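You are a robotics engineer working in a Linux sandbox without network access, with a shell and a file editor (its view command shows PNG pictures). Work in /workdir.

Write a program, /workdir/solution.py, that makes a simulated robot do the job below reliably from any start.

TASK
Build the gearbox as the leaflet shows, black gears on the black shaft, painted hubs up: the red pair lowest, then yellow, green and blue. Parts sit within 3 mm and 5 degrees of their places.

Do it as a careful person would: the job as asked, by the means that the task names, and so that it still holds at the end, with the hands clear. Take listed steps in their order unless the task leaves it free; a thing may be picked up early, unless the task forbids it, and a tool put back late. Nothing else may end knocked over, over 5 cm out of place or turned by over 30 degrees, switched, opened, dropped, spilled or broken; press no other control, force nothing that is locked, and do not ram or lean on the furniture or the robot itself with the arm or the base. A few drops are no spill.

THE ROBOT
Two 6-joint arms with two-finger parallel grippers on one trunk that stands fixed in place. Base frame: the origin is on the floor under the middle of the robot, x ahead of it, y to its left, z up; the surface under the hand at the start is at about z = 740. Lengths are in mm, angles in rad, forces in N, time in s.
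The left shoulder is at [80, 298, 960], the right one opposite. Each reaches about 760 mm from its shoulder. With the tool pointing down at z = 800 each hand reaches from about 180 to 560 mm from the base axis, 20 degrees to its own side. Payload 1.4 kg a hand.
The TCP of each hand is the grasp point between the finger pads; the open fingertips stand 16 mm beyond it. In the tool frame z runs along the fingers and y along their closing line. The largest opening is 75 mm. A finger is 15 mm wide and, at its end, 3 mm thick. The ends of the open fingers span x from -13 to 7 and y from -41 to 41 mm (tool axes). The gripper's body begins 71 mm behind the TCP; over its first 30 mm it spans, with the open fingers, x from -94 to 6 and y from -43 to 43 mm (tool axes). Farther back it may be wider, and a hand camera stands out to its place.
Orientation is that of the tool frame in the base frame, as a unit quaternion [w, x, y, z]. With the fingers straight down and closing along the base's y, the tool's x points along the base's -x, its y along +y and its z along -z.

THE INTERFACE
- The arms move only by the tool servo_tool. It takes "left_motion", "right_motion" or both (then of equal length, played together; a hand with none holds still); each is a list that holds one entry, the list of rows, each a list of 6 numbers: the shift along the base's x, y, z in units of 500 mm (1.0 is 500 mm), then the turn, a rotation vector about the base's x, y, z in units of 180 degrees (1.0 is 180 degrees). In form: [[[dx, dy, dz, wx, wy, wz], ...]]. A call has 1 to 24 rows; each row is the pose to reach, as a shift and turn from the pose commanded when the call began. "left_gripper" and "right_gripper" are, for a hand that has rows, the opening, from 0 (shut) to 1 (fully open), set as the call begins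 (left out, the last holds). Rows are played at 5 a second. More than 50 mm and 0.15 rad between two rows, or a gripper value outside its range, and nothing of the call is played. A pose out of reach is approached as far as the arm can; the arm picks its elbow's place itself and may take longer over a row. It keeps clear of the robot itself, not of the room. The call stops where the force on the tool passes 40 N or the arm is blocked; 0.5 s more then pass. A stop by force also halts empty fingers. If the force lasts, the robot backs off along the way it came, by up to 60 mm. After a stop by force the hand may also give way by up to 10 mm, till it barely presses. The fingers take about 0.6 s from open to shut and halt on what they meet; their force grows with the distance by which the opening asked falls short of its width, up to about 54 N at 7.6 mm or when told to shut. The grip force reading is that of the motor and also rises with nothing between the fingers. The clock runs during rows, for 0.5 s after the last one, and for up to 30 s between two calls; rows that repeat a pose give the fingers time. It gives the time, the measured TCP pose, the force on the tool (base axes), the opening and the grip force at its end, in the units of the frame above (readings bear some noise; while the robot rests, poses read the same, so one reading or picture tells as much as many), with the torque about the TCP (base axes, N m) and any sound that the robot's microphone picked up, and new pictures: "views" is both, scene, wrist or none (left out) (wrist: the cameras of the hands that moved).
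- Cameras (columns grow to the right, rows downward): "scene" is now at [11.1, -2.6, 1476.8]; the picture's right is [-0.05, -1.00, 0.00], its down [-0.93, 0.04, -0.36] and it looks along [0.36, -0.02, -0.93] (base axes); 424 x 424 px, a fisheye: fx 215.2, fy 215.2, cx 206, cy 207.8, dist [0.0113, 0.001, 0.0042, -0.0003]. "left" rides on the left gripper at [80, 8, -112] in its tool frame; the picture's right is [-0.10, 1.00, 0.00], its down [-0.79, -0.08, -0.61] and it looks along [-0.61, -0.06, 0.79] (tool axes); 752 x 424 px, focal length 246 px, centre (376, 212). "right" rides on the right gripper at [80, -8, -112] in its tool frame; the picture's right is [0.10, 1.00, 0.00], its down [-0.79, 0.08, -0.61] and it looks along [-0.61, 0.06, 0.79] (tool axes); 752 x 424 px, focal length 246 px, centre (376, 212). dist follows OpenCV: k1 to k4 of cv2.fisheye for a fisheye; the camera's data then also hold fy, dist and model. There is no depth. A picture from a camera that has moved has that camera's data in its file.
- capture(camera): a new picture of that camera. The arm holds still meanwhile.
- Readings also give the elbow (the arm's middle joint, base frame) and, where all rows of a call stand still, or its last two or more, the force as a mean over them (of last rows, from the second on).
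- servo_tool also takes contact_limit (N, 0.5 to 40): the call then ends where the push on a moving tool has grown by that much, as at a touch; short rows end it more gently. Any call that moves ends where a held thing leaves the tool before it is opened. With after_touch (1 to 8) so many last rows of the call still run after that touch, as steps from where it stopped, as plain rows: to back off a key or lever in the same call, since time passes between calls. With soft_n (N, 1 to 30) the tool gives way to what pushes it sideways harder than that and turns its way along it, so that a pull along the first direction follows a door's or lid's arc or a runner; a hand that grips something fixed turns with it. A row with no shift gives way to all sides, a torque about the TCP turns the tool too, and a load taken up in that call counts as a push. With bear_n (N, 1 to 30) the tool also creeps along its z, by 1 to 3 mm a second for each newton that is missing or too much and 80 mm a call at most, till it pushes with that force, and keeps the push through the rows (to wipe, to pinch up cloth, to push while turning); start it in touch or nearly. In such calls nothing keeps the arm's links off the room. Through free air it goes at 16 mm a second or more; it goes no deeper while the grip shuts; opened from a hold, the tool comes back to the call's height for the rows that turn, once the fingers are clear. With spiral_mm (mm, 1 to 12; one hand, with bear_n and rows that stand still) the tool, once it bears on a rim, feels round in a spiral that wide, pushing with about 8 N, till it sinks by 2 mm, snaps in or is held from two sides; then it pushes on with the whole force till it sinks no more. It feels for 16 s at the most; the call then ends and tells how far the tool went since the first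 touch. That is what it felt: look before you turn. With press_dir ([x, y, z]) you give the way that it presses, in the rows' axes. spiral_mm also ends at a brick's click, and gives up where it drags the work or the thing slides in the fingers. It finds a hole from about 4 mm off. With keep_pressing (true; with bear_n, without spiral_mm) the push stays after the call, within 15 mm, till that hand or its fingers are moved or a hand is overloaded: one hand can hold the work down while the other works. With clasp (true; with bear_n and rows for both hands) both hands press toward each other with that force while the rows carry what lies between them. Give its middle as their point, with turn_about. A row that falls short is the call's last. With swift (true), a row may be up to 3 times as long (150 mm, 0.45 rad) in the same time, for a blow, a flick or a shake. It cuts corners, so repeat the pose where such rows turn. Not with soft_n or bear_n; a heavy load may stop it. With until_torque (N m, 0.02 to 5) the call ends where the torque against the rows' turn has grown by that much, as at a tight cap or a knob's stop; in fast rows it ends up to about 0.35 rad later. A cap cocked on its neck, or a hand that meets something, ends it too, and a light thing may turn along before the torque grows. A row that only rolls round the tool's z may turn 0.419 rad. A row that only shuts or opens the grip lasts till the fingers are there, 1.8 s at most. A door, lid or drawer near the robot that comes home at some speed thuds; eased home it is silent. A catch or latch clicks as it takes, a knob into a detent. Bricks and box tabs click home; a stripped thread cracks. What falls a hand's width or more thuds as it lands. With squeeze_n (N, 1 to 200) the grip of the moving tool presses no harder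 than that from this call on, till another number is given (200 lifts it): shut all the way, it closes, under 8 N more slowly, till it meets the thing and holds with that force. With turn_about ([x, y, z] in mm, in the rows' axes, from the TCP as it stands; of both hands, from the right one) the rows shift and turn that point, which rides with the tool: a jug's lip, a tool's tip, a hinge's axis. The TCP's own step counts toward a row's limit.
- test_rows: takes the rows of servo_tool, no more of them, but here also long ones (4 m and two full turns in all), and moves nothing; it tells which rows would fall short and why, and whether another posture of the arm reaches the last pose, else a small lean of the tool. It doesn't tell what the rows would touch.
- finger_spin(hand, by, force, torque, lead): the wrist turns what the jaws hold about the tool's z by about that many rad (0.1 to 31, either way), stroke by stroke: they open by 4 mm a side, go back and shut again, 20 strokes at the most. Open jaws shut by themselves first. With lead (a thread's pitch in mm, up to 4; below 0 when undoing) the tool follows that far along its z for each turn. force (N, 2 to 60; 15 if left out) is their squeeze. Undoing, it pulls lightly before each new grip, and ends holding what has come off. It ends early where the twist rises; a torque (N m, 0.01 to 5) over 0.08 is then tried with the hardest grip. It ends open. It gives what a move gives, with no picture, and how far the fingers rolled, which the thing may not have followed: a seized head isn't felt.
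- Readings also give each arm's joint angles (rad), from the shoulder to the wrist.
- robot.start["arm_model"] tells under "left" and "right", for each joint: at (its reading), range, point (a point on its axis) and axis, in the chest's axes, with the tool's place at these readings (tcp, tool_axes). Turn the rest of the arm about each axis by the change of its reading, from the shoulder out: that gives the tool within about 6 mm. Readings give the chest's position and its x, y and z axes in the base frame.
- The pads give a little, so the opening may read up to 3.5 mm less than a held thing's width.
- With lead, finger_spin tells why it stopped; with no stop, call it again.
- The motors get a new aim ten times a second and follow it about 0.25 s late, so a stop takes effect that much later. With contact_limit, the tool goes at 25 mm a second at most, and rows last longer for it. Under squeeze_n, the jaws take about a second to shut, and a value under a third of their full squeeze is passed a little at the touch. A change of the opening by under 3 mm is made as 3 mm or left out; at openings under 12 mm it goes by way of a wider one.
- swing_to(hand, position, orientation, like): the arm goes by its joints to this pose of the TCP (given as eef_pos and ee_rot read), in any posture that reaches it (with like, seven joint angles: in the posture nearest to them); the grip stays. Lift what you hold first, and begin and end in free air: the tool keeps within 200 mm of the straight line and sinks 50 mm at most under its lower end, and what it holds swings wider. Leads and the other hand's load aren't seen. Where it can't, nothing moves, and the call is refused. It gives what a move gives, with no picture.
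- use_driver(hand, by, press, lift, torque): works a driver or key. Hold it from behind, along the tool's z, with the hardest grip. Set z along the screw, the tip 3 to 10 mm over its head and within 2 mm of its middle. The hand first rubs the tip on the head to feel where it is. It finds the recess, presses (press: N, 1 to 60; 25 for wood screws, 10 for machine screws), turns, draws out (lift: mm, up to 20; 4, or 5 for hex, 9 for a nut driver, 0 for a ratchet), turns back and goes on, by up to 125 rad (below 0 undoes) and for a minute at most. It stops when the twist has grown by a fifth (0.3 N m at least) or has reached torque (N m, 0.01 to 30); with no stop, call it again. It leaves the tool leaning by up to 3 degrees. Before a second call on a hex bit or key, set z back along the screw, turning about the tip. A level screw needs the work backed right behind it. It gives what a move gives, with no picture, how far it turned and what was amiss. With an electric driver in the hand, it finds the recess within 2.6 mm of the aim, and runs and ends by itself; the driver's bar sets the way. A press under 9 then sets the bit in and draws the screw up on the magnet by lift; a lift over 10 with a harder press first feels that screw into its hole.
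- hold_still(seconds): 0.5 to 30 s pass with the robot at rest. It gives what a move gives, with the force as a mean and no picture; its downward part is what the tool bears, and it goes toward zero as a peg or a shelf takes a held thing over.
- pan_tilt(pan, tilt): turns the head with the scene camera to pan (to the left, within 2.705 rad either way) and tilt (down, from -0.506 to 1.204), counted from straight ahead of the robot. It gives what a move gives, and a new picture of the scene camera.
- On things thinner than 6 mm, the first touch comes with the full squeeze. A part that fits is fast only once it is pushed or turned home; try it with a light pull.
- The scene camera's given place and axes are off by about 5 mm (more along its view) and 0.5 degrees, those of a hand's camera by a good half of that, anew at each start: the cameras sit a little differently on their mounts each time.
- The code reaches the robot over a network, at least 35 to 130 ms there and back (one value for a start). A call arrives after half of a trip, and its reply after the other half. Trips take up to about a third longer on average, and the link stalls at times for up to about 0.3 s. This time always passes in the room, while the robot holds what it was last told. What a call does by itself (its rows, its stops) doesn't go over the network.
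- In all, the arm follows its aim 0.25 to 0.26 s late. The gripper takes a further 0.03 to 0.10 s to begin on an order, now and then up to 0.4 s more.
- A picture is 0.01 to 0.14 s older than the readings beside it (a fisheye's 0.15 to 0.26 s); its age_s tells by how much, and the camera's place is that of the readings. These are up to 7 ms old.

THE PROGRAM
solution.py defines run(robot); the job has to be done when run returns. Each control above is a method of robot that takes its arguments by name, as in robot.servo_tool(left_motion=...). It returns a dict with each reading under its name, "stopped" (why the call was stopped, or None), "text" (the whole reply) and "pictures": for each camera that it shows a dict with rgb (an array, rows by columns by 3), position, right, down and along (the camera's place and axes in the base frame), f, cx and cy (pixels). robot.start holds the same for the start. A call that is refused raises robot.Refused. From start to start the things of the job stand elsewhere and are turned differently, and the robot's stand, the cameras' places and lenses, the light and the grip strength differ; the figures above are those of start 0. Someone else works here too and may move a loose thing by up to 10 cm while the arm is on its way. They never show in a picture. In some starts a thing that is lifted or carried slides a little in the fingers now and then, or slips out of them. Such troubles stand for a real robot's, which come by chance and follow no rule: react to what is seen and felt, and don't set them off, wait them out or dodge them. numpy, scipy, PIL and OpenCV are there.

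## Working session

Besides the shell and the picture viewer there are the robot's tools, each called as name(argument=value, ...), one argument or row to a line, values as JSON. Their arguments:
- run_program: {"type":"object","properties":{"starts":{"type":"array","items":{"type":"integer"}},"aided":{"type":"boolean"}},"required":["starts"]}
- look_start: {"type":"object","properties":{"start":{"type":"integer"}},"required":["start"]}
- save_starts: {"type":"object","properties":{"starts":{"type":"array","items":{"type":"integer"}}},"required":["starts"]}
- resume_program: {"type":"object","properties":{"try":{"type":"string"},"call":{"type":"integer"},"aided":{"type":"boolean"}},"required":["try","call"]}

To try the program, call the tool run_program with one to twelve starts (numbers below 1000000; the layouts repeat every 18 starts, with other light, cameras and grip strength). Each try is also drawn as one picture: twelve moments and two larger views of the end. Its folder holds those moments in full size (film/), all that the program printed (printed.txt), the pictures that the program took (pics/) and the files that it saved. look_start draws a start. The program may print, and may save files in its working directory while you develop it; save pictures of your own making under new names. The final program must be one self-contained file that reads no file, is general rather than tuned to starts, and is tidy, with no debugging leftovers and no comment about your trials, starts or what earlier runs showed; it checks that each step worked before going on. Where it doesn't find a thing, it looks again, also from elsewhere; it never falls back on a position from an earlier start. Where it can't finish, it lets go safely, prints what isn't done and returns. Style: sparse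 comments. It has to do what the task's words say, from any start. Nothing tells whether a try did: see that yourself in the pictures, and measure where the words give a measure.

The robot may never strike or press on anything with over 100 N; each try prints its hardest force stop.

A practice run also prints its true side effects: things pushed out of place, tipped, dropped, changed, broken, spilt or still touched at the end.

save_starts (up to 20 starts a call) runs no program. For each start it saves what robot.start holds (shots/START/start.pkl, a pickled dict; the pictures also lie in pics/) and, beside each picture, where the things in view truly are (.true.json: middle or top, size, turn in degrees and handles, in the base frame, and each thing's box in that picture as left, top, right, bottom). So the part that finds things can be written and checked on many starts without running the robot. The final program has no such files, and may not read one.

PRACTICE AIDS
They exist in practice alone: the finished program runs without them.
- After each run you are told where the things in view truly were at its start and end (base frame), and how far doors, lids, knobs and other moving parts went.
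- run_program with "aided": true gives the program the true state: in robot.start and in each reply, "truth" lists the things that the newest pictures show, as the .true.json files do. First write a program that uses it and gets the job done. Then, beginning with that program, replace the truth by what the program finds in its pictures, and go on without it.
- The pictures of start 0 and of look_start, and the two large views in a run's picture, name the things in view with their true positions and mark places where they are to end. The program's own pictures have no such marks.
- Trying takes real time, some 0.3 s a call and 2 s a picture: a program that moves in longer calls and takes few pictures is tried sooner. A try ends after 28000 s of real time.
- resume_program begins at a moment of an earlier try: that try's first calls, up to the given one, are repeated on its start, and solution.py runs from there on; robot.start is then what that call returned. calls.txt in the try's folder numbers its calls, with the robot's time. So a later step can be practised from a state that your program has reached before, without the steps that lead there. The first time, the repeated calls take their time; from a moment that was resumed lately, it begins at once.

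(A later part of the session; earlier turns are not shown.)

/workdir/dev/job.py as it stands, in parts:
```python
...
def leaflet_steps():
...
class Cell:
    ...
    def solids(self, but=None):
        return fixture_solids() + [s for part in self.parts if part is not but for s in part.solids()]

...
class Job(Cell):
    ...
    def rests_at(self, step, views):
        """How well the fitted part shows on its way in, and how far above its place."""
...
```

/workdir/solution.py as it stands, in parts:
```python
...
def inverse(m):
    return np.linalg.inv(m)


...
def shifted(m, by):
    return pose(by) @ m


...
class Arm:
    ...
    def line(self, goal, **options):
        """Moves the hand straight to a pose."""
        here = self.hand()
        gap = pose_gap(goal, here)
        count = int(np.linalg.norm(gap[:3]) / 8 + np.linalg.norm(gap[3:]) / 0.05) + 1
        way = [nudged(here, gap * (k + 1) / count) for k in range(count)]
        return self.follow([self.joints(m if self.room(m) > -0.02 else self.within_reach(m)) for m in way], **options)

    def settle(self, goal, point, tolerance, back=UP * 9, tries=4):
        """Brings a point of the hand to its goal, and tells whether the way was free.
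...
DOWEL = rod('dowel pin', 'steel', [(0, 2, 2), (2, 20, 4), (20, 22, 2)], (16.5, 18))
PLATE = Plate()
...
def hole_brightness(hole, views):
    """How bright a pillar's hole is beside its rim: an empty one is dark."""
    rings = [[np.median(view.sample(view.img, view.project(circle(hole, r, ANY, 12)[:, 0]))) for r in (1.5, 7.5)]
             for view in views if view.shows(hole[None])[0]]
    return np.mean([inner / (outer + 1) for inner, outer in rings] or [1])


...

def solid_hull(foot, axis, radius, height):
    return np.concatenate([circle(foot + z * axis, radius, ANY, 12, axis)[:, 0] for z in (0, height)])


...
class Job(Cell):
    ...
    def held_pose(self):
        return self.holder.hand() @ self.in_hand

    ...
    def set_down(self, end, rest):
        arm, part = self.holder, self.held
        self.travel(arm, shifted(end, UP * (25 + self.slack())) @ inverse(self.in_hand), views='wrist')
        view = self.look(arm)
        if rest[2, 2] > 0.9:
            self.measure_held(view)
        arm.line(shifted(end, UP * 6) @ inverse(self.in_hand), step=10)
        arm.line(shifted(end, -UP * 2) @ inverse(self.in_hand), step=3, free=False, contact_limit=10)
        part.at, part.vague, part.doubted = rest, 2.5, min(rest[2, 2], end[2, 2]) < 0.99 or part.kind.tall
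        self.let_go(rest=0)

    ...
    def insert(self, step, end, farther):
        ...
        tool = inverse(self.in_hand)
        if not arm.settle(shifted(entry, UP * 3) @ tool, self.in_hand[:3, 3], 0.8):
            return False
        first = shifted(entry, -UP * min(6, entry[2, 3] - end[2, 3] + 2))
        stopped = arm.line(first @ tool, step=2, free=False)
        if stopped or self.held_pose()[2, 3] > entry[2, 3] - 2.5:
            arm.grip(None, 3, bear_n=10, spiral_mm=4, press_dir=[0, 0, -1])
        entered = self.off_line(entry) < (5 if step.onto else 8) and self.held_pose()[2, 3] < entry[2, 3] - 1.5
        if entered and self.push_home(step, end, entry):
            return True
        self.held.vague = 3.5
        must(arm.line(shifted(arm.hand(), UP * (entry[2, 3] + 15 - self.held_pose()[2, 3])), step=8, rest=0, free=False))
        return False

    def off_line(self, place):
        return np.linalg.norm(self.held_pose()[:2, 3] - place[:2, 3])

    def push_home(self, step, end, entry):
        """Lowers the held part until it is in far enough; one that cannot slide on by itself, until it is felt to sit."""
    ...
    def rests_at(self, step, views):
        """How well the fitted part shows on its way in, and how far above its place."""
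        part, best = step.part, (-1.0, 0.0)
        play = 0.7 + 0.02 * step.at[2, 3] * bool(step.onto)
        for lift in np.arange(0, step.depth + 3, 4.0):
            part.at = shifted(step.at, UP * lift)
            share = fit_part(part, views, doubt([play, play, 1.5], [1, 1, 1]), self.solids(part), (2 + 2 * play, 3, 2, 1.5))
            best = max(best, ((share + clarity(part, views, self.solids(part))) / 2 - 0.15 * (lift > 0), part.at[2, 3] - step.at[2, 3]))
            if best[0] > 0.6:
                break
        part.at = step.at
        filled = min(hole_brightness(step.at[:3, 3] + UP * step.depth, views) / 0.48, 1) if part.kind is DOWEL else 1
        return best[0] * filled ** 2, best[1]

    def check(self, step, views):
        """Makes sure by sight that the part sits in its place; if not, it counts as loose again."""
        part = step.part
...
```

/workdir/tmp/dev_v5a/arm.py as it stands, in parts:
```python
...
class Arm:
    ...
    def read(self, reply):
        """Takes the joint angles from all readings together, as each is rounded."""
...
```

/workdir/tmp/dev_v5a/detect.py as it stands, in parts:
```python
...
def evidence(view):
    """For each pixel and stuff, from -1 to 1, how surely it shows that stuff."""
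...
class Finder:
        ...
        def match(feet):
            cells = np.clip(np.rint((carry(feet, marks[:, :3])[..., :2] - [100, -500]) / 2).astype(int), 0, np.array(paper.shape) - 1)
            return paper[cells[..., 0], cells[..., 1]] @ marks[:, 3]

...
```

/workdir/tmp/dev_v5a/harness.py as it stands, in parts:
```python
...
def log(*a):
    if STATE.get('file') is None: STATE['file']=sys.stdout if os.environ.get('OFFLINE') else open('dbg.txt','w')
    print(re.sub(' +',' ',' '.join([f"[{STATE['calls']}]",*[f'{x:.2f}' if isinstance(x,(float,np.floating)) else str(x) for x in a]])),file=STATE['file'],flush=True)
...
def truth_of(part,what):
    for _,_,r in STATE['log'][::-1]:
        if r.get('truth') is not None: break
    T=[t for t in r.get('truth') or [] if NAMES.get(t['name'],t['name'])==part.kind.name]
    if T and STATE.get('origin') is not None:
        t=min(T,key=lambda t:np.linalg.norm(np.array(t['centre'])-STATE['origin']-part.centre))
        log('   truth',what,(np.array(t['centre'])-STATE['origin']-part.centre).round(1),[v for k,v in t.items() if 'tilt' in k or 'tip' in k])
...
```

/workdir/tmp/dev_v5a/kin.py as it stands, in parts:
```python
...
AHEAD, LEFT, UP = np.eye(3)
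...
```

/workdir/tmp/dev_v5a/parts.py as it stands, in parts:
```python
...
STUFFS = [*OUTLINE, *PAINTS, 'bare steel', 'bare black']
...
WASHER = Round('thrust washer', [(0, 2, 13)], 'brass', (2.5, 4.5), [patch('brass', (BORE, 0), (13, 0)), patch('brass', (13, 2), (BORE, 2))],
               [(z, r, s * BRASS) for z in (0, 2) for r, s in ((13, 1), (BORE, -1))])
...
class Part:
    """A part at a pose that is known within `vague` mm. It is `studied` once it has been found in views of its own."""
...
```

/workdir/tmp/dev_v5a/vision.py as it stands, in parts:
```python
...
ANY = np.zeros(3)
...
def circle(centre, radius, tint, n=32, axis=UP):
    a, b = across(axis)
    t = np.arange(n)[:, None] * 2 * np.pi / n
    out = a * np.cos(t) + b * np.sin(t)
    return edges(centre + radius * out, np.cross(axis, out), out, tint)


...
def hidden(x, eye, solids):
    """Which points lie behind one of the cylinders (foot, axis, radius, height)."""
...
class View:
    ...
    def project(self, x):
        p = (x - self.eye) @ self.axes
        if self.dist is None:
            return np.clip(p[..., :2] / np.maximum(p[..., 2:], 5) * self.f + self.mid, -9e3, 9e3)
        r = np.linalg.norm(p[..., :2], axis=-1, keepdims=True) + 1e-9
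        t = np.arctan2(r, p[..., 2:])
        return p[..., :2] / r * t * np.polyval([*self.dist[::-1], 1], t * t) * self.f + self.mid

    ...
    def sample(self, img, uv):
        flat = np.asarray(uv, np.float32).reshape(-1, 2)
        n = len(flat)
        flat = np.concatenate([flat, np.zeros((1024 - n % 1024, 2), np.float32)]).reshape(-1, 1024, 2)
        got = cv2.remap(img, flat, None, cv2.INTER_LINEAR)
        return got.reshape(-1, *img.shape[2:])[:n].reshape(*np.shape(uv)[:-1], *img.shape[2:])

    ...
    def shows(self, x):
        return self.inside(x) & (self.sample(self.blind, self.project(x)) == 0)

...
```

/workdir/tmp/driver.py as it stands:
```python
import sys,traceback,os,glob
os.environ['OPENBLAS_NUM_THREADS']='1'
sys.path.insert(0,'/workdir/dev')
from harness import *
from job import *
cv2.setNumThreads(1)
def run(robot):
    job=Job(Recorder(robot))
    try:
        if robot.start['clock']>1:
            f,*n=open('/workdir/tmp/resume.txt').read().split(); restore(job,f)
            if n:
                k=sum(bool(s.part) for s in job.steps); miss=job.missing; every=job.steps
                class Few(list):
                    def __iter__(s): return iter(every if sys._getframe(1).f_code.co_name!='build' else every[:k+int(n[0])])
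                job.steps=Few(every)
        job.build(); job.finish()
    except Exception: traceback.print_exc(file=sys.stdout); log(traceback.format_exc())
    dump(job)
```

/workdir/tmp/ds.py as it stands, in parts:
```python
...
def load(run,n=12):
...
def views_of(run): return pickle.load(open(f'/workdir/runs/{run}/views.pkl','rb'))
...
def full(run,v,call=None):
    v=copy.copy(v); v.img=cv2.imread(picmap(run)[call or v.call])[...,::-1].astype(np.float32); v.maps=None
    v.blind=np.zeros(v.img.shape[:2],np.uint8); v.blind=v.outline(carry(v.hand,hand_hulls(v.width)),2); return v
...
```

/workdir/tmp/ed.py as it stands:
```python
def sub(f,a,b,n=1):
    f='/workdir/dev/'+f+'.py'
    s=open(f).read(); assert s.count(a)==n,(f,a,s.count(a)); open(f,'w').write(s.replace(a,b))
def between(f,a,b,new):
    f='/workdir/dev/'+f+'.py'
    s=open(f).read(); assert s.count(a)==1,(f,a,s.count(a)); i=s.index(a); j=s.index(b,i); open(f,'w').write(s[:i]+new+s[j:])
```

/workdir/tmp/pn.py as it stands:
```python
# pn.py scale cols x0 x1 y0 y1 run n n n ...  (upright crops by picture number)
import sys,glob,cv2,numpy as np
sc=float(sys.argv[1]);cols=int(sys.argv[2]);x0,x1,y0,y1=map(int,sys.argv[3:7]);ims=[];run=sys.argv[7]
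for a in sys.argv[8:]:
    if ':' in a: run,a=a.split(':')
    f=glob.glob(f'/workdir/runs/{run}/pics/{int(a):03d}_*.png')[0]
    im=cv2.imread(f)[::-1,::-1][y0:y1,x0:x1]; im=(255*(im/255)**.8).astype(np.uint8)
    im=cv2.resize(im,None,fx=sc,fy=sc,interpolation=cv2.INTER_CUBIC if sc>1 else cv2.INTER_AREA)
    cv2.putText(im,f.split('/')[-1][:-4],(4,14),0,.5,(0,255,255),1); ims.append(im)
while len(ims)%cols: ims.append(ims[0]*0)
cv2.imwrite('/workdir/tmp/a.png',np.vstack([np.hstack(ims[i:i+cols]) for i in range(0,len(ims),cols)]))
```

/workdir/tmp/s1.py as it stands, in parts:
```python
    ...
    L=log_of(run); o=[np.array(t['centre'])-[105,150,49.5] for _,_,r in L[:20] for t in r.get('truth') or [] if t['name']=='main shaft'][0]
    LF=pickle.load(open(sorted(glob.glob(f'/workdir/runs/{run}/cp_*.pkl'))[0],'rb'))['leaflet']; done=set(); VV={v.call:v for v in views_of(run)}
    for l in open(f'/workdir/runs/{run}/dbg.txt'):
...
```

View /workdir/tmp/a.png

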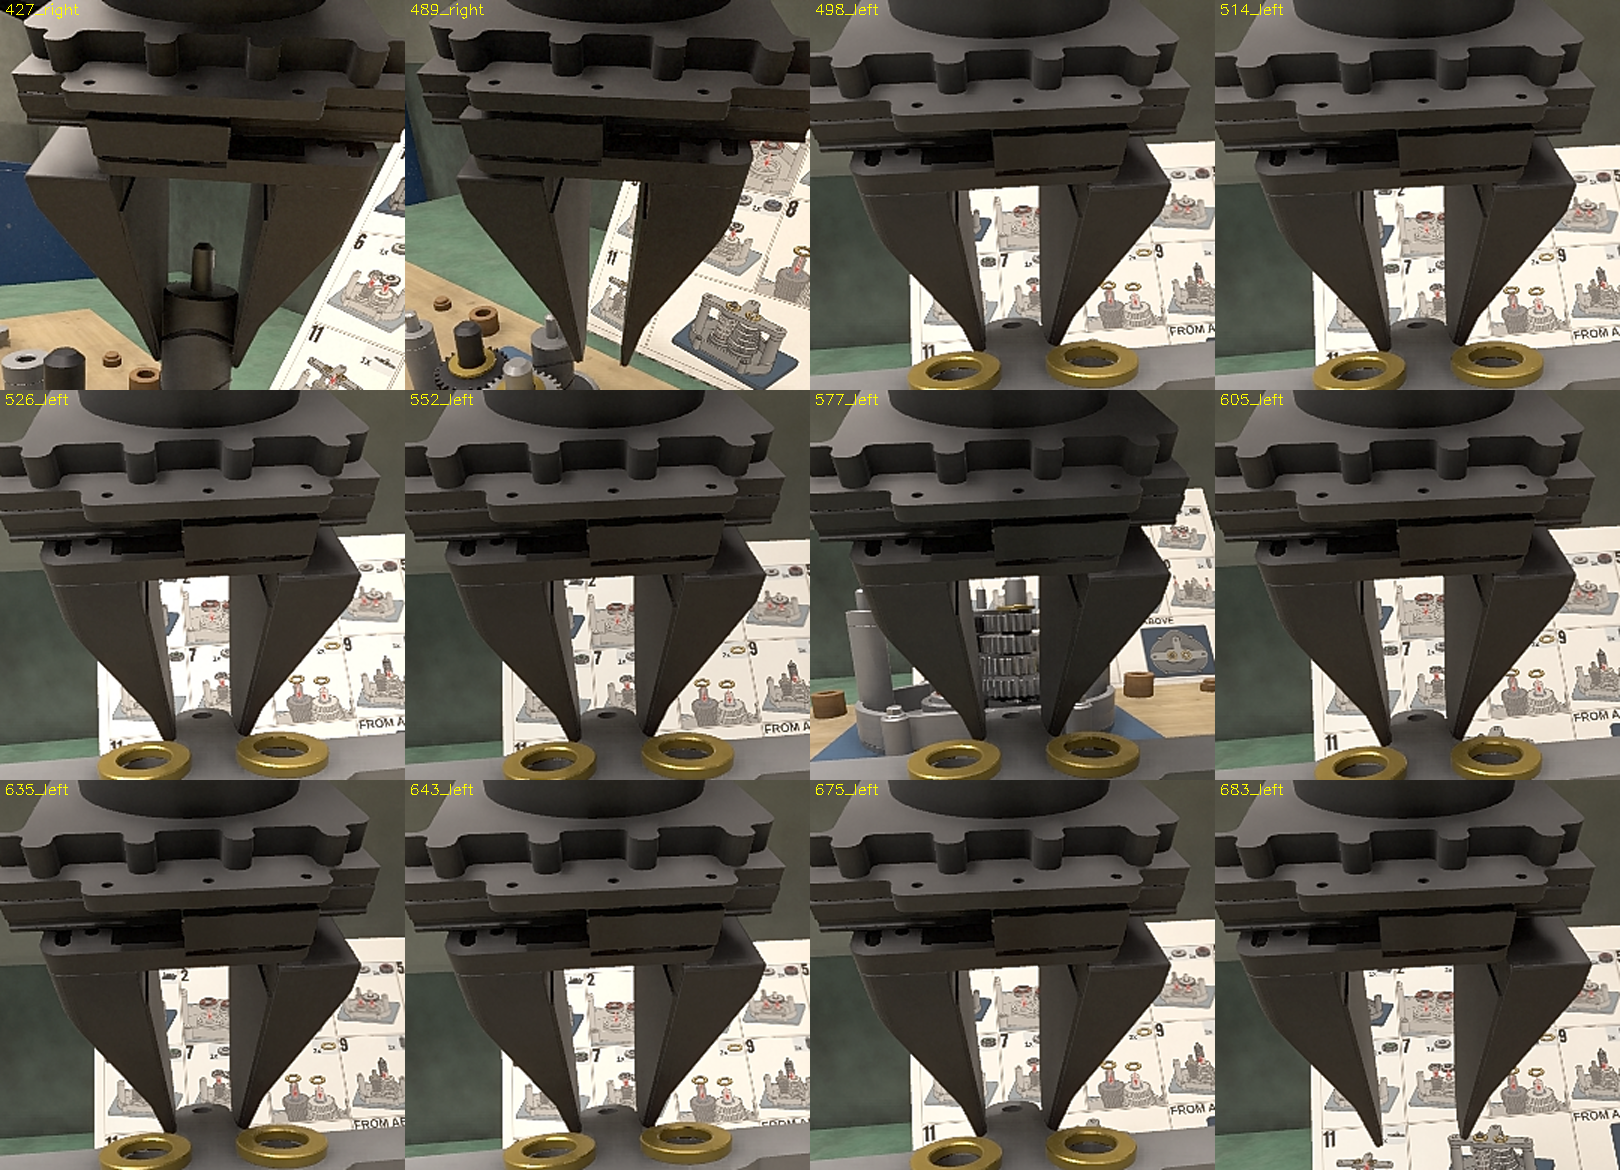

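```bash
cd /workdir; python3 tmp/pn.py 1.4 3 200 560 200 424 051_start5018 489 498 514 552 605 675; python3 - <<'E'
import pickle,re,numpy as np
L=pickle.load(open('runs/051_start5018/log.pkl','rb'))
for n,kw,r in L:
    if 447<=r['call']<=462 or 618<=r['call']<=624: print(r['call'],n,r['left_eef_pos'],r['left_joint angles'],r['left_force'],r['left_moment'],(r['stopped'] or '')[:20],len(kw.get('left_motion',[[]])[0]))
last=None
for n,kw,r in L:
    for t in r.get('truth') or []:
        if t['name'] in('main shaft',) and (last is None or np.abs(np.array(t['centre'])-last).max()>.9): print(r['call'],t['name'],t['centre'],t.get('tilt')); last=np.array(t['centre'])
E
grep "settle\|view" runs/051_start5018/dbg.txt | awk -F'[][]' '$2>=440 && $2<=495' | cut -c1-120
```

```text
447 servo_tool [549.2, 18.9, 900.3] [0.562, 0.932, 0.0, 0.829, 0.885, 1.829, 0.49] [-3.5, 1.7, -1.5] [0.01, -0.01, 0.06]  17
448 servo_tool [551.4, 18.8, 881.6] [0.56, 0.949, 0.0, 0.871, 0.831, 1.834, 0.487] [0.0, -0.1, -0.3] [-0.01, 0.0, -0.01]  9
449 servo_tool [551.9, 18.5, 888.5] [0.562, 0.948, 0.0, 0.848, 0.85, 1.838, 0.487] [-0.1, 0.3, -2.1] [-0.04, -0.04, -0.01]  1
450 servo_tool [550.8, 19.3, 879.3] [0.564, 0.942, 0.0, 0.892, 0.815, 1.841, 0.487] [3.0, -1.9, 0.1] [0.0, 0.02, -0.02]  4
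451 servo_tool [552.0, 17.8, 887.8] [0.564, 0.946, 0.0, 0.857, 0.841, 1.841, 0.483] [-0.5, 1.6, -2.8] [-0.03, -0.06, -0.01]  1
452 servo_tool [550.6, 18.2, 879.6] [0.565, 0.944, 0.0, 0.888, 0.815, 1.841, 0.485] [0.9, -0.4, -1.7] [0.01, -0.02, -0.01]  4
453 servo_tool [552.5, 17.2, 889.8] [0.564, 0.948, 0.0, 0.846, 0.848, 1.841, 0.485] [-2.4, 2.0, -2.4] [-0.03, -0.06, -0.03]  1
454 servo_tool [551.5, 18.9, 881.2] [0.564, 0.946, 0.0, 0.878, 0.824, 1.841, 0.485] [-1.7, -0.6, -1.6] [0.02, -0.02, -0.04]  5
455 servo_tool [555.8, 18.1, 876.9] [0.564, 0.948, 0.0, 0.899, 0.784, 1.852, 0.485] [0.1, -1.2, 6.7] [0.12, 0.19, 0.01]  9
456 servo_tool [555.0, 18.8, 868.6] [0.571, 0.902, 0.0, 1.031, 0.661, 1.878, 0.487] [-3.0, 1.7, -1.2] [-0.02, -0.05, 0.02] stopped in row 3 (le 3
457 servo_tool [557.7, 17.6, 868.9] [0.567, 0.939, 0.0, 0.956, 0.717, 1.869, 0.485] [-1.9, -0.8, 4.9] [-0.01, -0.18, -0.01] stopped in row 8 (le 9
458 servo_tool [558.2, 17.8, 868.5] [0.567, 0.93, 0.0, 0.977, 0.695, 1.869, 0.48] [-3.9, 2.1, 4.3] [0.0, -0.14, -0.08] stopped in row 8 (le 11
459 servo_tool [558.4, 17.8, 868.2] [0.567, 0.929, 0.0, 0.983, 0.688, 1.869, 0.478] [-5.1, 1.0, 4.1] [-0.02, -0.16, -0.02] stopped in row 7 (le 12
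460 servo_tool [556.3, 18.7, 891.9] [0.567, 0.927, 0.0, 0.885, 0.803, 1.868, 0.478] [0.4, 0.6, -2.5] [-0.01, -0.04, 0.0]  6
461 swing_to [555.5, 17.1, 894.1] [0.571, 0.927, 0.0, 0.878, 0.81, 1.869, 0.478] [0.0, -1.1, -2.2] [-0.01, -0.03, -0.04]  0
462 servo_tool [550.7, 18.9, 904.8] [0.564, 0.942, 0.0, 0.794, 0.909, 1.841, 0.483] [-1.1, 0.9, -1.6] [0.0, -0.07, -0.01]  3
618 servo_tool [549.5, 18.9, 902.3] [0.562, 0.953, 0.0, 0.778, 0.925, 1.833, 0.492] [-2.6, 1.8, -2.4] [-0.01, -0.05, 0.01]  9
619 servo_tool [548.7, 17.1, 883.2] [0.565, 0.956, 0.0, 0.845, 0.86, 1.833, 0.492] [0.9, -0.4, -1.4] [0.02, -0.03, 0.02]  9
620 servo_tool [550.3, 19.0, 889.6] [0.562, 0.958, 0.0, 0.82, 0.88, 1.833, 0.487] [-0.5, 1.0, -2.2] [-0.01, -0.03, -0.02]  1
621 servo_tool [549.6, 16.7, 883.8] [0.565, 0.96, 0.0, 0.841, 0.859, 1.833, 0.487] [0.3, -0.1, -0.8] [0.01, -0.03, 0.01]  4
622 servo_tool [553.0, 15.8, 879.3] [0.567, 0.953, 0.0, 0.876, 0.812, 1.84, 0.478] [0.4, -1.1, 8.2] [0.18, 0.18, 0.0]  9
623 servo_tool [550.9, 16.1, 855.9] [0.565, 0.962, 0.0, 0.951, 0.737, 1.836, 0.487] [-4.7, 3.3, 3.0] [-0.2, 0.04, -0.07]  11
624 servo_tool [551.0, 15.6, 853.7] [0.567, 0.967, 0.0, 0.949, 0.735, 1.836, 0.49] [-1.9, 1.5, 0.2] [0.02, -0.01, 0.0]  4
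0 main shaft [624.0, 160.0, 804.0] 0
67 main shaft [622.0, 160.0, 824.0] 1
68 main shaft [602.0, 166.0, 940.0] 1
69 main shaft [517.0, 33.0, 940.0] 1
70 main shaft [517.0, 32.0, 872.0] 0
71 main shaft [518.0, 32.0, 841.0] 0
72 main shaft [520.0, 31.0, 849.0] 0
73 main shaft [518.0, 32.0, 841.0] 0
74 main shaft [518.0, 31.0, 833.0] 0
75 main shaft [519.0, 31.0, 818.0] 1
164 main shaft [518.0, 30.0, 818.0] 1
165 main shaft [519.0, 30.0, 818.0] 1
194 main shaft [519.0, 31.0, 818.0] 0
285 main shaft [521.0, 30.0, 818.0] 3
330 main shaft [521.0, 31.0, 818.0] 2
455 main shaft [523.0, 30.0, 818.0] 5
456 main shaft [521.0, 31.0, 818.0] 2
457 main shaft [522.0, 31.0, 818.0] 4
458 main shaft [523.0, 31.0, 818.0] 4
460 main shaft [522.0, 31.0, 818.0] 3
466 main shaft [523.0, 31.0, 818.0] 5
467 main shaft [521.0, 31.0, 818.0] 2
468 main shaft [523.0, 30.0, 818.0] 4
471 main shaft [522.0, 31.0, 818.0] 2
474 main shaft [521.0, 31.0, 818.0] 2
479 main shaft [523.0, 30.0, 818.0] 5
480 main shaft [521.0, 31.0, 818.0] 1
481 main shaft [523.0, 30.0, 818.0] 4
484 main shaft [522.0, 31.0, 818.0] 2
492 main shaft [521.0, 31.0, 818.0] 2
493 main shaft [523.0, 30.0, 818.0] 4
496 main shaft [522.0, 31.0, 818.0] 2
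503 main shaft [524.0, 30.0, 818.0] 5
504 main shaft [520.0, 31.0, 818.0] 1
505 main shaft [524.0, 30.0, 818.0] 6
506 main shaft [523.0, 31.0, 818.0] 4
511 main shaft [521.0, 31.0, 818.0] 1
515 main shaft [523.0, 30.0, 818.0] 4
518 main shaft [522.0, 30.0, 818.0] 2
544 main shaft [523.0, 30.0, 818.0] 5
548 main shaft [522.0, 30.0, 818.0] 2
558 main shaft [524.0, 30.0, 818.0] 5
559 main shaft [522.0, 31.0, 818.0] 2
560 main shaft [523.0, 30.0, 818.0] 5
562 main shaft [522.0, 30.0, 818.0] 2
572 main shaft [524.0, 30.0, 818.0] 5
573 main shaft [522.0, 31.0, 818.0] 1
574 main shaft [523.0, 31.0, 818.0] 4
575 main shaft [523.0, 30.0, 818.0] 4
576 main shaft [524.0, 30.0, 818.0] 5
577 main shaft [522.0, 31.0, 818.0] 2
582 main shaft [523.0, 31.0, 818.0] 3
583 main shaft [523.0, 30.0, 818.0] 4
584 main shaft [524.0, 30.0, 818.0] 5
585 main shaft [522.0, 31.0, 818.0] 2
591 main shaft [524.0, 30.0, 818.0] 5
592 main shaft [522.0, 31.0, 818.0] 3
593 main shaft [524.0, 31.0, 818.0] 5
594 main shaft [522.0, 31.0, 818.0] 2
622 main shaft [524.0, 30.0, 818.0] 5
623 main shaft [521.0, 31.0, 818.0] 1
[443] settle [-0.19 -0.18 0.2 ]
[448] settle [ 0.32 -1.04 -0.55]
[450] settle [ 0.98 -1.77 2.9 ]
[452] settle [ 0.98 -0.75 1.91]
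[454] settle [ 0.65 -0.51 0.12]
[463] settle [ 2.26 -1.51 2.27]
[465] settle [ 0.61 -0.38 -0.95]
[474] settle [ 0.63 -1. 2.39]
[476] settle [ 0.41 -0.52 -1.39]
[478] settle [ 0.52 -0.23 -0.58]
[487] settle [ 0.84 -0.42 -0.04]
[489] settle [ 0.02 0.83 -1.03]
[491] settle [ 0.35 -0.45 1.21]
```

View /workdir/tmp/a.png

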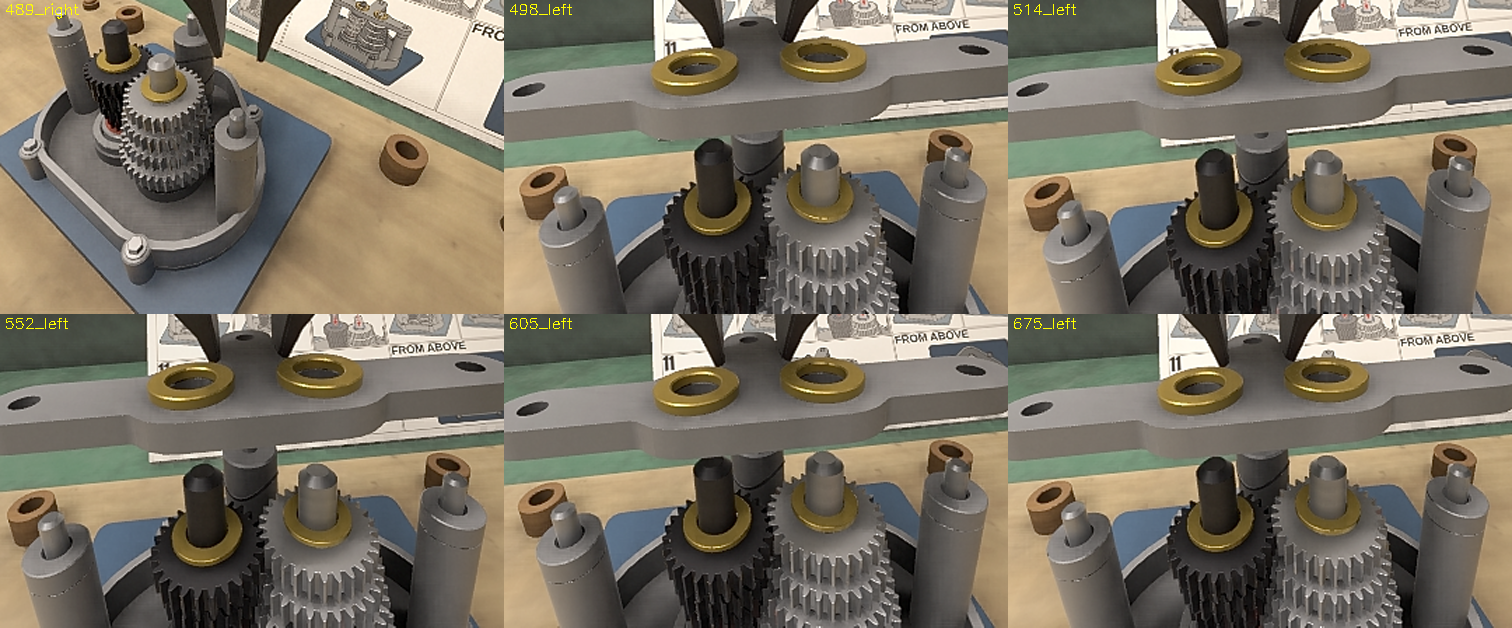

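```bash
cd /workdir; sed -n '1,3p;436,442p' runs/051_start5018/calls.txt | cut -c1-150; ls runs/051_start5018 | tr '\n' ' '; cat tmp/ds.py; cat tmp/resume.txt
```

```text
1 2.2 s servo_tool
2 4.4 s servo_tool
3 5.6 s pan_tilt
436 947.2 s servo_tool
437 949.3 s servo_tool
438 951.5 s servo_tool
439 955.4 s servo_tool
440 958.8 s servo_tool
441 960.5 s servo_tool
442 962.0 s servo_tool
calls.txt cp_109.pkl cp_112.pkl cp_129.pkl cp_151.pkl cp_16.pkl cp_166.pkl cp_187.pkl cp_206.pkl cp_224.pkl cp_227.pkl cp_247.pkl cp_268.pkl cp_287.pkl cp_290.pkl cp_306.pkl cp_309.pkl cp_336.pkl cp_344.pkl cp_36.pkl cp_363.pkl cp_389.pkl cp_402.pkl cp_405.pkl cp_438.pkl cp_518.pkl cp_527.pkl cp_59.pkl cp_597.pkl cp_604.pkl cp_625.pkl cp_77.pkl cp_94.pkl dbg.txt film film.png log.pkl pics printed.txt solution.py views.pkl import sys,os,pickle,glob; sys.path.insert(0,'/workdir/dev'); os.environ['OFFLINE']='1'
from harness import *
from job import *
import cv2
KINDS={s.kind.name:s.kind for s in leaflet_steps()}
def load(run,n=12):
    V=pickle.load(open(f'/workdir/runs/{run}/views.pkl','rb'))[:n]
    for v in V:
        v.img=v.img.astype(np.float32); v.maps=None
        if v.share<.7: locate_camera(v,doubt(1,.2),fixture_solids())
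    L=pickle.load(open(f'/workdir/runs/{run}/log.pkl','rb'))[:18]; T={}
    for _,_,r in L:
        for t in r.get('truth') or []: T[(t['name'],tuple(np.round(np.array(t['centre'])/15)))]=t
    o=np.array([t['centre'] for t in T.values() if t['name']=='main shaft'][0])-[105,150,50]; out=[]
    for t in T.values():
        k=KINDS.get(NAMES.get(t['name'],t['name']))
        if k is None: continue
        c=np.array(t['centre'])-o; tilt=[v for kk,v in t.items() if 'tilt' in kk or 'tip' in kk]; tilt=tilt[0] if tilt else 0
        f=c.copy(); f[2]=t['foot_top_z'][0]-754
        p=Part(k,pose(f) if k is not PLATE else pose(f-[0,21,0],about(UP,np.pi/2))); p.ttilt=tilt; p.true=c+[0,0,.5]; out.append(p)
    return V,out
RUNS=sorted(os.path.basename(d) for d in glob.glob('/workdir/runs/016_*'))+['015_start0']
def crop(v,x,half=45,size=150):
    uv=v.project(np.array([x],float))[0]; r=half*v.f/((x-v.eye)@v.axes[:,2]); s=size/2/r
    M=np.array([[-s,0,size/2+s*uv[0]],[0,-s,size/2+s*uv[1]]]); return cv2.warpAffine(v.img.astype(np.uint8),M,(size,size),flags=cv2.INTER_CUBIC)
def sheet(ims,cols,f='/workdir/tmp/a.png'):
    ims=list(ims)
    while len(ims)%cols: ims.append(ims[0]*0)
    cv2.imwrite(f,np.vstack([np.hstack(ims[i:i+cols]) for i in range(0,len(ims),cols)])[...,::-1])
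def views_of(run): return pickle.load(open(f'/workdir/runs/{run}/views.pkl','rb'))
import functools
@functools.lru_cache(None)
def log_of(run): return pickle.load(open(f'/workdir/runs/{run}/log.pkl','rb'))
@functools.lru_cache(None)
def picmap(run):
    L=log_of(run); off=L[1][2].get('call',1)-1
    calls=[k+off for k,(n,kw,r) in enumerate(L) if kw.get('views')=='wrist']
    F=sorted((f for f in glob.glob(f'/workdir/runs/{run}/pics/*.png') if 'scene' not in f and '/000_' not in f),key=lambda f:int(os.path.basename(f).split('_')[0]))
    return dict(zip(calls[::-1],F[::-1])) if off else dict(zip(calls,F))
def full(run,v,call=None):
    v=copy.copy(v); v.img=cv2.imread(picmap(run)[call or v.call])[...,::-1].astype(np.float32); v.maps=None
    v.blind=np.zeros(v.img.shape[:2],np.uint8); v.blind=v.outline(carry(v.hand,hand_hulls(v.width)),2); return v
def view_at(run,call): return full(run,[v for v in views_of(run) if v.call==call][-1])
def bright(im,g=.7): return (255*(np.clip(im,0,255)/255)**g).astype(np.uint8)
/workdir/runs/029_start67/cp_59.pkl 1
```

```bash
cd /workdir/tmp; ls -d ../runs/*/views.pkl | cut -d/ -f3 | cut -c1-3 | uniq -c | tail -12; cat > chk.py <<'E'
from ds import *
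import builtins,re; builtins.log=lambda *a:None; builtins.truth_of=lambda *a:None
cv2.setNumThreads(1)
out=[]
for d in sorted(glob.glob('/workdir/runs/05[01]_*')+glob.glob('/workdir/runs/03[56]_*')+glob.glob('/workdir/runs/029_*'))[int(sys.argv[1])::2]:
    run=os.path.basename(d)
    if not os.path.exists(d+'/views.pkl') or not os.path.exists(d+'/dbg.txt'): continue
    V=views_of(run); L=open(d+'/dbg.txt').read().split('\n'); last=0
    cps=sorted(int(f.split('cp_')[1][:-4]) for f in glob.glob(d+'/cp_*.pkl'))
    for i,l in enumerate(L):
        m=re.match(r'\[(\d+)\] placed (\S+) (\S+)',l)
        if not m: continue
        call=int(m[1]); cp=pickle.load(open(f'{d}/cp_{max(c for c in cps if c<call)}.pkl','rb'))
        k=cp['steps'].index(None)
        if run.startswith('050') and k>3 and False: continue
        job=Job.__new__(Job); job.steps=leaflet_steps(); job.parts=[Part(s.kind,s.at) for s in job.steps[:k]]
        vs=[v for v in V if v.call<=call][-3:]; vs=vs if 'placed' in L[i-1]+L[i-2] and call-last<8 else vs[-1:]; last=call
        try: vs=[full(run,v) for v in vs]
        except Exception: continue
        for j in (k,k+1,k+2):
            if j>=18 or job.steps[j].kind is not WASHER and j>k: continue
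            s=job.steps[j]
            if s.kind is not WASHER: continue
            if j>k: job.parts=[Part(t.kind,t.at) for t in job.steps[:k+1]]
            s.part=Part(s.kind,s.at); sure,lift=job.rests_at(s,vs)
            ring=circle(s.at[:3,3]+UP*2,10.3,ANY,24)[:,0]; ev=[]
            for v in vs:
                ok=v.shows(ring)&~hidden(ring,v.eye,job.solids())
                ev+=list(v.sample(evidence(v)[...,STUFFS.index('brass')].astype(np.float32),v.project(ring[ok])))
            print(run,call,'step',j,'there' if j==k else 'empty',len(vs),'log %s sure %.2f lift %.1f brass %.2f n %d'%(m[2],sure,lift,np.mean(np.array(ev)>0) if ev else -1,len(ev)),L[i+1][-30:] if j==k and 'truth' in L[i+1] else '',flush=True)
E
(timeout 500 python3 chk.py 0 > chk0.txt 2>&1 &) ; timeout 500 python3 chk.py 1 > chk1.txt 2>&1; sleep 15; cat chk0.txt chk1.txt | grep there | sort -k13,13n | cut -c1-120 | head -24; echo; cat chk0.txt chk1.txt | grep empty | sort -k10,10nr | head -12;  cat chk0.txt chk1.txt | grep empty | sort -k14,14nr | head -5; cat chk?.txt | awk '{print $5}' | sort | uniq -c
```

```text
      8 025
      4 026
      8 028
     12 029
      1 030
      1 031
      1 032
      8 033
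      8 034
      2 038
     12 050
      6 051
029_start101 320 step 12 there 1 log 0.71 sure 0.70 lift 0.2 brass 0.88 n 17 truth placed [ 0. 0. -0.5] [0]
029_start101 340 step 13 there 1 log 0.58 sure 0.58 lift -0.2 brass 0.56 n 18 truth placed [ 0. 0. -0.5] [0]
029_start104 323 step 12 there 1 log 0.66 sure 0.66 lift 0.5 brass 0.94 n 18 truth placed [ 1. 0. -0.5] [0]
029_start104 345 step 13 there 1 log 0.59 sure 0.59 lift -0.3 brass 0.61 n 18 truth placed [ 1. 1. -0.5] [0]
029_start65 330 step 12 there 1 log 0.71 sure 0.73 lift 0.3 brass 0.94 n 17 truth placed [ 0. 0. -0.5] [0]
029_start65 350 step 13 there 1 log 0.65 sure 0.64 lift -1.0 brass 0.61 n 18 truth placed [-1. 0. -0.5] [0]
029_start69 298 step 12 there 1 log 0.74 sure 0.73 lift -0.3 brass 0.94 n 18 truth placed [-1. 1. -0.5] [0]
029_start69 314 step 13 there 1 log 0.62 sure 0.60 lift -0.4 brass 0.56 n 18 truth placed [ 0. 1. -0.5] [0]
029_start70 297 step 12 there 1 log 0.65 sure 0.65 lift 0.3 brass 0.76 n 17 ruth placed [ 0. -1. -0.5] [0]
029_start70 315 step 13 there 1 log 0.62 sure 0.62 lift -0.8 brass 0.61 n 18 ruth placed [ 0. -1. -0.5] [0]
029_start87 303 step 12 there 1 log 0.73 sure 0.74 lift 0.2 brass 0.94 n 18 truth placed [ 0. 0. -0.5] [0]
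029_start87 318 step 13 there 1 log 0.70 sure 0.69 lift -0.5 brass 0.67 n 18 truth placed [ 1. 0. -0.5] [0]
029_start88 276 step 12 there 1 log 0.65 sure 0.67 lift 0.5 brass 0.88 n 17 truth placed [ 1. 0. -0.5] [0]
029_start88 290 step 13 there 1 log 0.67 sure 0.67 lift -0.6 brass 0.67 n 18 truth placed [ 0. 0. -0.5] [0]
029_start91 335 step 12 there 1 log 0.72 sure 0.72 lift 0.1 brass 1.00 n 17 truth placed [-1. 0. -0.5] [0]
029_start91 353 step 13 there 1 log 0.65 sure 0.64 lift -0.2 brass 0.61 n 18 truth placed [ 0. 0. -0.5] [0]
029_start94 335 step 12 there 1 log 0.67 sure 0.69 lift 0.1 brass 0.83 n 18 ruth placed [ 0. -1. -0.5] [0]
029_start94 353 step 13 there 1 log 0.62 sure 0.62 lift -0.5 brass 0.67 n 18 truth placed [ 0. 0. -0.5] [0]
029_start99 365 step 12 there 1 log 0.77 sure 0.77 lift 0.4 brass 0.88 n 17 truth placed [ 1. 0. -0.5] [0]
029_start99 383 step 13 there 1 log 0.69 sure 0.70 lift -0.6 brass 0.56 n 18 truth placed [ 0. 1. -0.5] [0]
050_start5008 338 step 12 there 1 log 0.67 sure 0.66 lift -0.3 brass 0.83 n 18 truth placed [ 0. 0. -0.5] [0]
051_start5005 355 step 12 there 1 log 0.68 sure 0.68 lift -0.3 brass 0.82 n 17 truth placed [ 0. 0. -0.5] [0]
051_start5005 371 step 13 there 1 log 0.65 sure 0.64 lift -0.6 brass 0.61 n 18 truth placed [ 0. 0. -0.5] [0]
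051_start5014 402 step 12 there 1 log 0.64 sure 0.64 lift 0.2 brass 0.76 n 17 truth placed [ 1. 1. -0.5] [0]

029_start94 318 step 12 empty 1 log 0.71 sure 0.39 lift 0.7 brass 0.00 n 18 
029_start70 276 step 12 empty 1 log 0.77 sure 0.38 lift 0.7 brass 0.00 n 18 
029_start94 271 step 12 empty 1 log 0.93 sure 0.38 lift 1.1 brass 0.00 n 17 
051_start5016 297 step 12 empty 3 log 0.01 sure 0.38 lift 0.9 brass 0.00 n 52 
051_start5018 268 step 12 empty 1 log 0.70 sure 0.37 lift 0.5 brass 0.00 n 18 
029_start65 290 step 12 empty 1 log 0.92 sure 0.36 lift 0.3 brass 0.00 n 17 
050_start5008 268 step 12 empty 1 log 0.94 sure 0.36 lift 0.9 brass 0.00 n 17 
050_start5008 317 step 12 empty 1 log 0.71 sure 0.36 lift 0.2 brass 0.00 n 18 
050_start5013 275 step 12 empty 1 log 0.95 sure 0.36 lift 0.7 brass 0.00 n 17 
051_start5014 363 step 12 empty 1 log 0.79 sure 0.36 lift 0.5 brass 0.00 n 17 
029_start99 342 step 12 empty 1 log 0.61 sure 0.32 lift 0.4 brass 0.00 n 18 
051_start5016 271 step 12 empty 1 log 0.92 sure 0.32 lift 0.8 brass 0.00 n 17 
029_start101 279 step 12 empty 1 log 0.93 sure 0.30 lift 0.3 brass 0.00 n 17 
029_start101 300 step 12 empty 1 log 0.74 sure 0.25 lift -0.3 brass 0.00 n 18 
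029_start101 300 step 13 empty 1 log 0.74 sure 0.18 lift 0.1 brass 0.00 n 18 
029_start101 320 step 13 empty 1 log 0.71 sure 0.25 lift -0.2 brass 0.00 n 18 
029_start104 281 step 12 empty 1 log 0.93 sure 0.22 lift 0.0 brass 0.00 n 17 
     75 empty
     32 there
```

```bash
cd /workdir/tmp; cat > e2.py <<'E'
from ed import *
sub('detect','''def solid_hull(''','''def stuff_share(stuff, x, views):
    """The share of these points at which the views show this stuff."""
    return np.mean([view.sample(np.float32(evidence(view)[..., STUFFS.index(stuff)]), view.project(x)) > 0 for view in views])


def solid_hull(''')
sub('job','''        filled = min(hole_brightness(step.at[:3, 3] + UP * step.depth, views) / 0.48, 1) if part.kind is DOWEL else 1
        log('placed', *best, filled)  # DBG
        truth_of(part, 'placed')  # DBG
        return best[0] * filled ** 2, best[1]
''','''        sure, lift = best
        # The empty places of these two have edges much like their own.
        if part.kind is DOWEL:
            sure *= min(hole_brightness(step.at[:3, 3] + UP * step.depth, views) / 0.48, 1) ** 2
        if part.kind is WASHER:
            sure *= min(0.5 + 2.5 * stuff_share('brass', circle(part.centre + UP * (lift + 1), 10.3, ANY)[:, 0], views), 1)
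        log('placed', *best, sure)  # DBG
        truth_of(part, 'placed')  # DBG
        return sure, lift
''')
sub('job',"arm.line(shifted(end, UP * 6) @ inverse(self.in_hand), step=10)","arm.line(shifted(end, UP * 6) @ inverse(self.in_hand), step=5, contact_limit=20)")
sub('job','''        if entered and self.push_home(step, end, entry):
''','''        if entered and step.kind is PLATE and self.off_line(entry) > 1.2:
            # Leaning shafts lead the plate past the dowels; it draws them upright first.
            arm.settle(first @ tool, self.in_hand[:3, 3], 1.2, UP * 2)
            log('drawn back', self.held_pose()[:3, 3])  # DBG
        if entered and self.push_home(step, end, entry):
''')
E
python3 e2.py; cp driver.py ../solution.py; echo "/workdir/runs/051_start5018/cp_438.pkl" > resume.txt
```

```text
(no output)
```

resume_program(
  try="051_start5018",
  call=438,
  aided=true,
)

```text
start 5018: the program ran to its end; ended at 1011 s after 29 calls; force stops 0; side effects: none; picture: runs/052_start5018/film.png
truly, at the start (base frame, mm): ball bearing middle [516.0, 281.0, 759.0], turned -9.0 degrees; main shaft middle [624.0, 160.0, 804.0], turned -90.0 degrees; dowel pin middle [441.0, 174.0, 765.0], turned -54.0 degrees; ball bearing middle [352.0, -103.0, 759.0], turned -33.0 degrees; output shaft middle [624.0, -140.0, 801.0], turned -90.0 degrees; dowel pin middle [386.0, -174.0, 765.0], turned -144.0 degrees; smallest black gear middle [394.0, 277.0, 760.0], turned 120.0 degrees; largest silver gear middle [324.0, -197.0, 756.0], turned 127.0 degrees; small black gear middle [346.0, 216.0, 760.0], turned 104.0 degrees; large silver gear middle [351.0, -22.0, 760.0], turned 171.0 degrees; large black gear middle [543.0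, 207.0, 760.0], turned -165.0 degrees; small silver gear middle [479.0, -340.0, 760.0], turned -155.0 degrees; largest black gear middle [340.0, 129.0, 760.0], turned 66.0 degrees; smallest silver gear middle [436.0, -265.0, 760.0], turned -36.0 degrees; shift drum middle [574.0, -329.0, 799.0], turned 134.0 degrees; end plate middle [459.0, 361.0, 770.0], turned 0.0 degrees
truly, at the end (base frame, mm): main shaft middle [520.0, 31.0, 818.0], turned -107.0 degrees; dowel pin middle [520.0, 84.0, 847.0], turned -50.0 degrees; output shaft middle [520.0, -11.0, 815.0], turned -67.0 degrees; dowel pin middle [520.0, -64.0, 846.0], turned -135.0 degrees; largest silver gear middle [520.0, -11.0, 795.0], turned -167.0 degrees; small black gear middle [520.0, 31.0, 808.0], turned 58.0 degrees; large silver gear middle [520.0, -11.0, 808.0], turned -174.0 degrees; large black gear middle [520.0, 31.0, 821.0], turned 148.0 degrees; small silver gear middle [520.0, -11.0, 821.0], turned -99.0 degrees; largest black gear middle [521.0, 31.0, 834.0], turned 47.0 degrees; smallest silver gear middle [521.0, -11.0, 834.0], turned 11.0 degrees; shift drum middle [570.0, 10.0, 814.0], turned -115.0 degrees; end plate middle [541.0, 10.0, 851.0], turned -90.0 degrees
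The gearbox is built.
```

```bash
cd /workdir; cp tmp/final_v4.py solution.py; cut -c1-150 runs/052_start5018/dbg.txt; grep -h -B3 -A4 "=== end plate" /dev/null; for f in runs/02[589]_*/dbg.txt runs/051*/dbg.txt; do awk '/===== end plate/{p=1} p&&/entered|spiral|down (True|False)|FAILED/{printf "%s; ", $2" "$3" "$4" "$5" "$6} END{if(p) print ""}' $f | tr -d '[]' | cut -c1-200; done | head -40
```

```text
[438] checkpoint 951.50
[438] ===== end plate [-60. 330. 14.] 0.00
[438] plan left cost 1.45 pick 0.38 pitch 35.00 width 24 own 0.45 via None
[440] sight 0.82 share 0.89 seen 2.48 [-0.01 0.17 0.19]
[441] sight 1.09 share 0.90 seen 3.00 [-0.66 0.26 -0.44]
[443] settle [-0.31 0.34 0.18]
[444] gripped 23.10 24 [ 0.03 1.4 -0.33]
[447] in hand 0.75 tilt 0.64 slid 0.00 share 0.84 [-1.05 -0.28 -0.71] [-0.18 -0.1 0.35]
[448] settle [-1.15 -2.54 2.93]
[450] settle [ 0.74 -3.43 2.76]
[452] settle [ 0.98 -1.3 0.37]
[454] settle [-0.13 -0.4 -0.34]
[455] entered False [ 2.8 0.73 111.8 ] [0.4, -0.8, 6.5]
[456] STOPPED stopped in row 3 (left hand): it sank and bears again, or is held from two sides; the commanded pose is now the measured one 990.40
[456] spiral [ 5.29 0.73 101.83] [-2.1, 1.3, -0.6]
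[457] settle [-0.46 -0.92 -2.28]
[459] settle [ 0.6 -1.28 -0.05]
[461] settle [ 0.72 -1.05 -0.06]
[461] drawn back [ -0.72 1.05 108.06]
[462] STOPPED stopped in row 6 (left hand): the force on the tool changed by as much as was asked; the commanded pose now lies on the row's line, as f
[462] down True [ 3.33 -1.58 105.63] end 89.80 [-1.8, 1.8, 2.2]
[463] STOPPED stopped in row 7 (left hand): the force on the tool changed by as much as was asked; the commanded pose now lies on the row's line, as f
[463] down True [ 2.53 -1.02 100.97] end 89.80 [-1.9, 2.6, -1.3]
[464] STOPPED stopped in row 7 (left hand): the force on the tool changed by as much as was asked; the commanded pose now lies on the row's line, as f
[464] down True [ 2.46 0.95 90.83] end 89.80 [-2.3, 2.2, -1.2]
[466] placed 0.77 0.65 0.77
[466] checkpoint 1006.70
entered False  0.22 0.85; down False  1.16 0.23; 
entered False  0.02 1.08; down False -0.28 0.3 89.6; 
entered False  2.61 -0.4; spiral  2.36 2.22 83.76; down False  1.89 1.4; down False  1.78 1.22; 
entered False  -0.83 0.91; down False  0.22 2.01; 
entered False  -0.86 0.52; down False  0.17 0.02; 
entered False  -0.26 -0.1; down False -0.01 -0.47 89.05; 
entered False  0.43 0.1; down False -0.55 0.41 90.13; 
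entered False  -0.11 0.3; down False  0.42 -0.07; 
entered False  0.05 -0.19; down False -0.32 0.19 89.09; 
entered False  -0.62 -0.36; down False  0.09 -0.49; 
entered False  0.21 0.7; down False  0.81 0.77; 
entered False  -0.64 -0.28; down False -0.6 -0.18 89.36; 
FAILED the arm was stopped; entered False  -1.24 -0.17; down False  0.45 -0.27; 
entered False  -1.08 -0.2; down False -0.78 -0.19 89.35; 
entered False  -0.11 0.02; down False  0.02 -0.1; 
entered False  -1.4 0.66; down False  0.67 -0.51; 
entered False  -0.84 0.43; down False  0.38 0.99; 
entered False  -0.45 0.22; down False  0.12 0.46; 
entered False  -0.27 0.51; down False -0.28 -0.17 89.65; 
entered False  -0.95 0.3; down False  0.24 0.85; 
entered False  2.85 0.5; spiral  1.57 1.31 86.85; down False  1.16 0.21; 
entered False  -0.98 -0.49; down False -0.84 -0.59 88.79; 
entered False  -1.16 1.33; down False -0.04 0.68 88.44; 
entered False  0.47 0.33; spiral  3.91 -3.26 104.05; down True  7.12 -3.9; entered False  3.16 -1.43; spiral  1.68 0.18 87.88; down False  1.7 -0.26; 
entered False  -1.19 -0.99; down False -0.41 -0.69 89.63; 
FAILED injected   ; FAILED the end plate is; FAILED the end plate has; entered False  -0.21 -0.54; down False  0.23 0.03; 
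entered False  -1.23 0.46; down False  0.02 0.8; 
FAILED injected   ; 
entered False  3.83 -0.41; spiral  3.89 1.05 102.36; down True  6.33 -0.78; down True  6.63 -0.34; down True  6.86 -0.32; entered False  0.02 -0.57; spiral  2.22 -0.6 104.58; down False  6.67 -1.15; d
```

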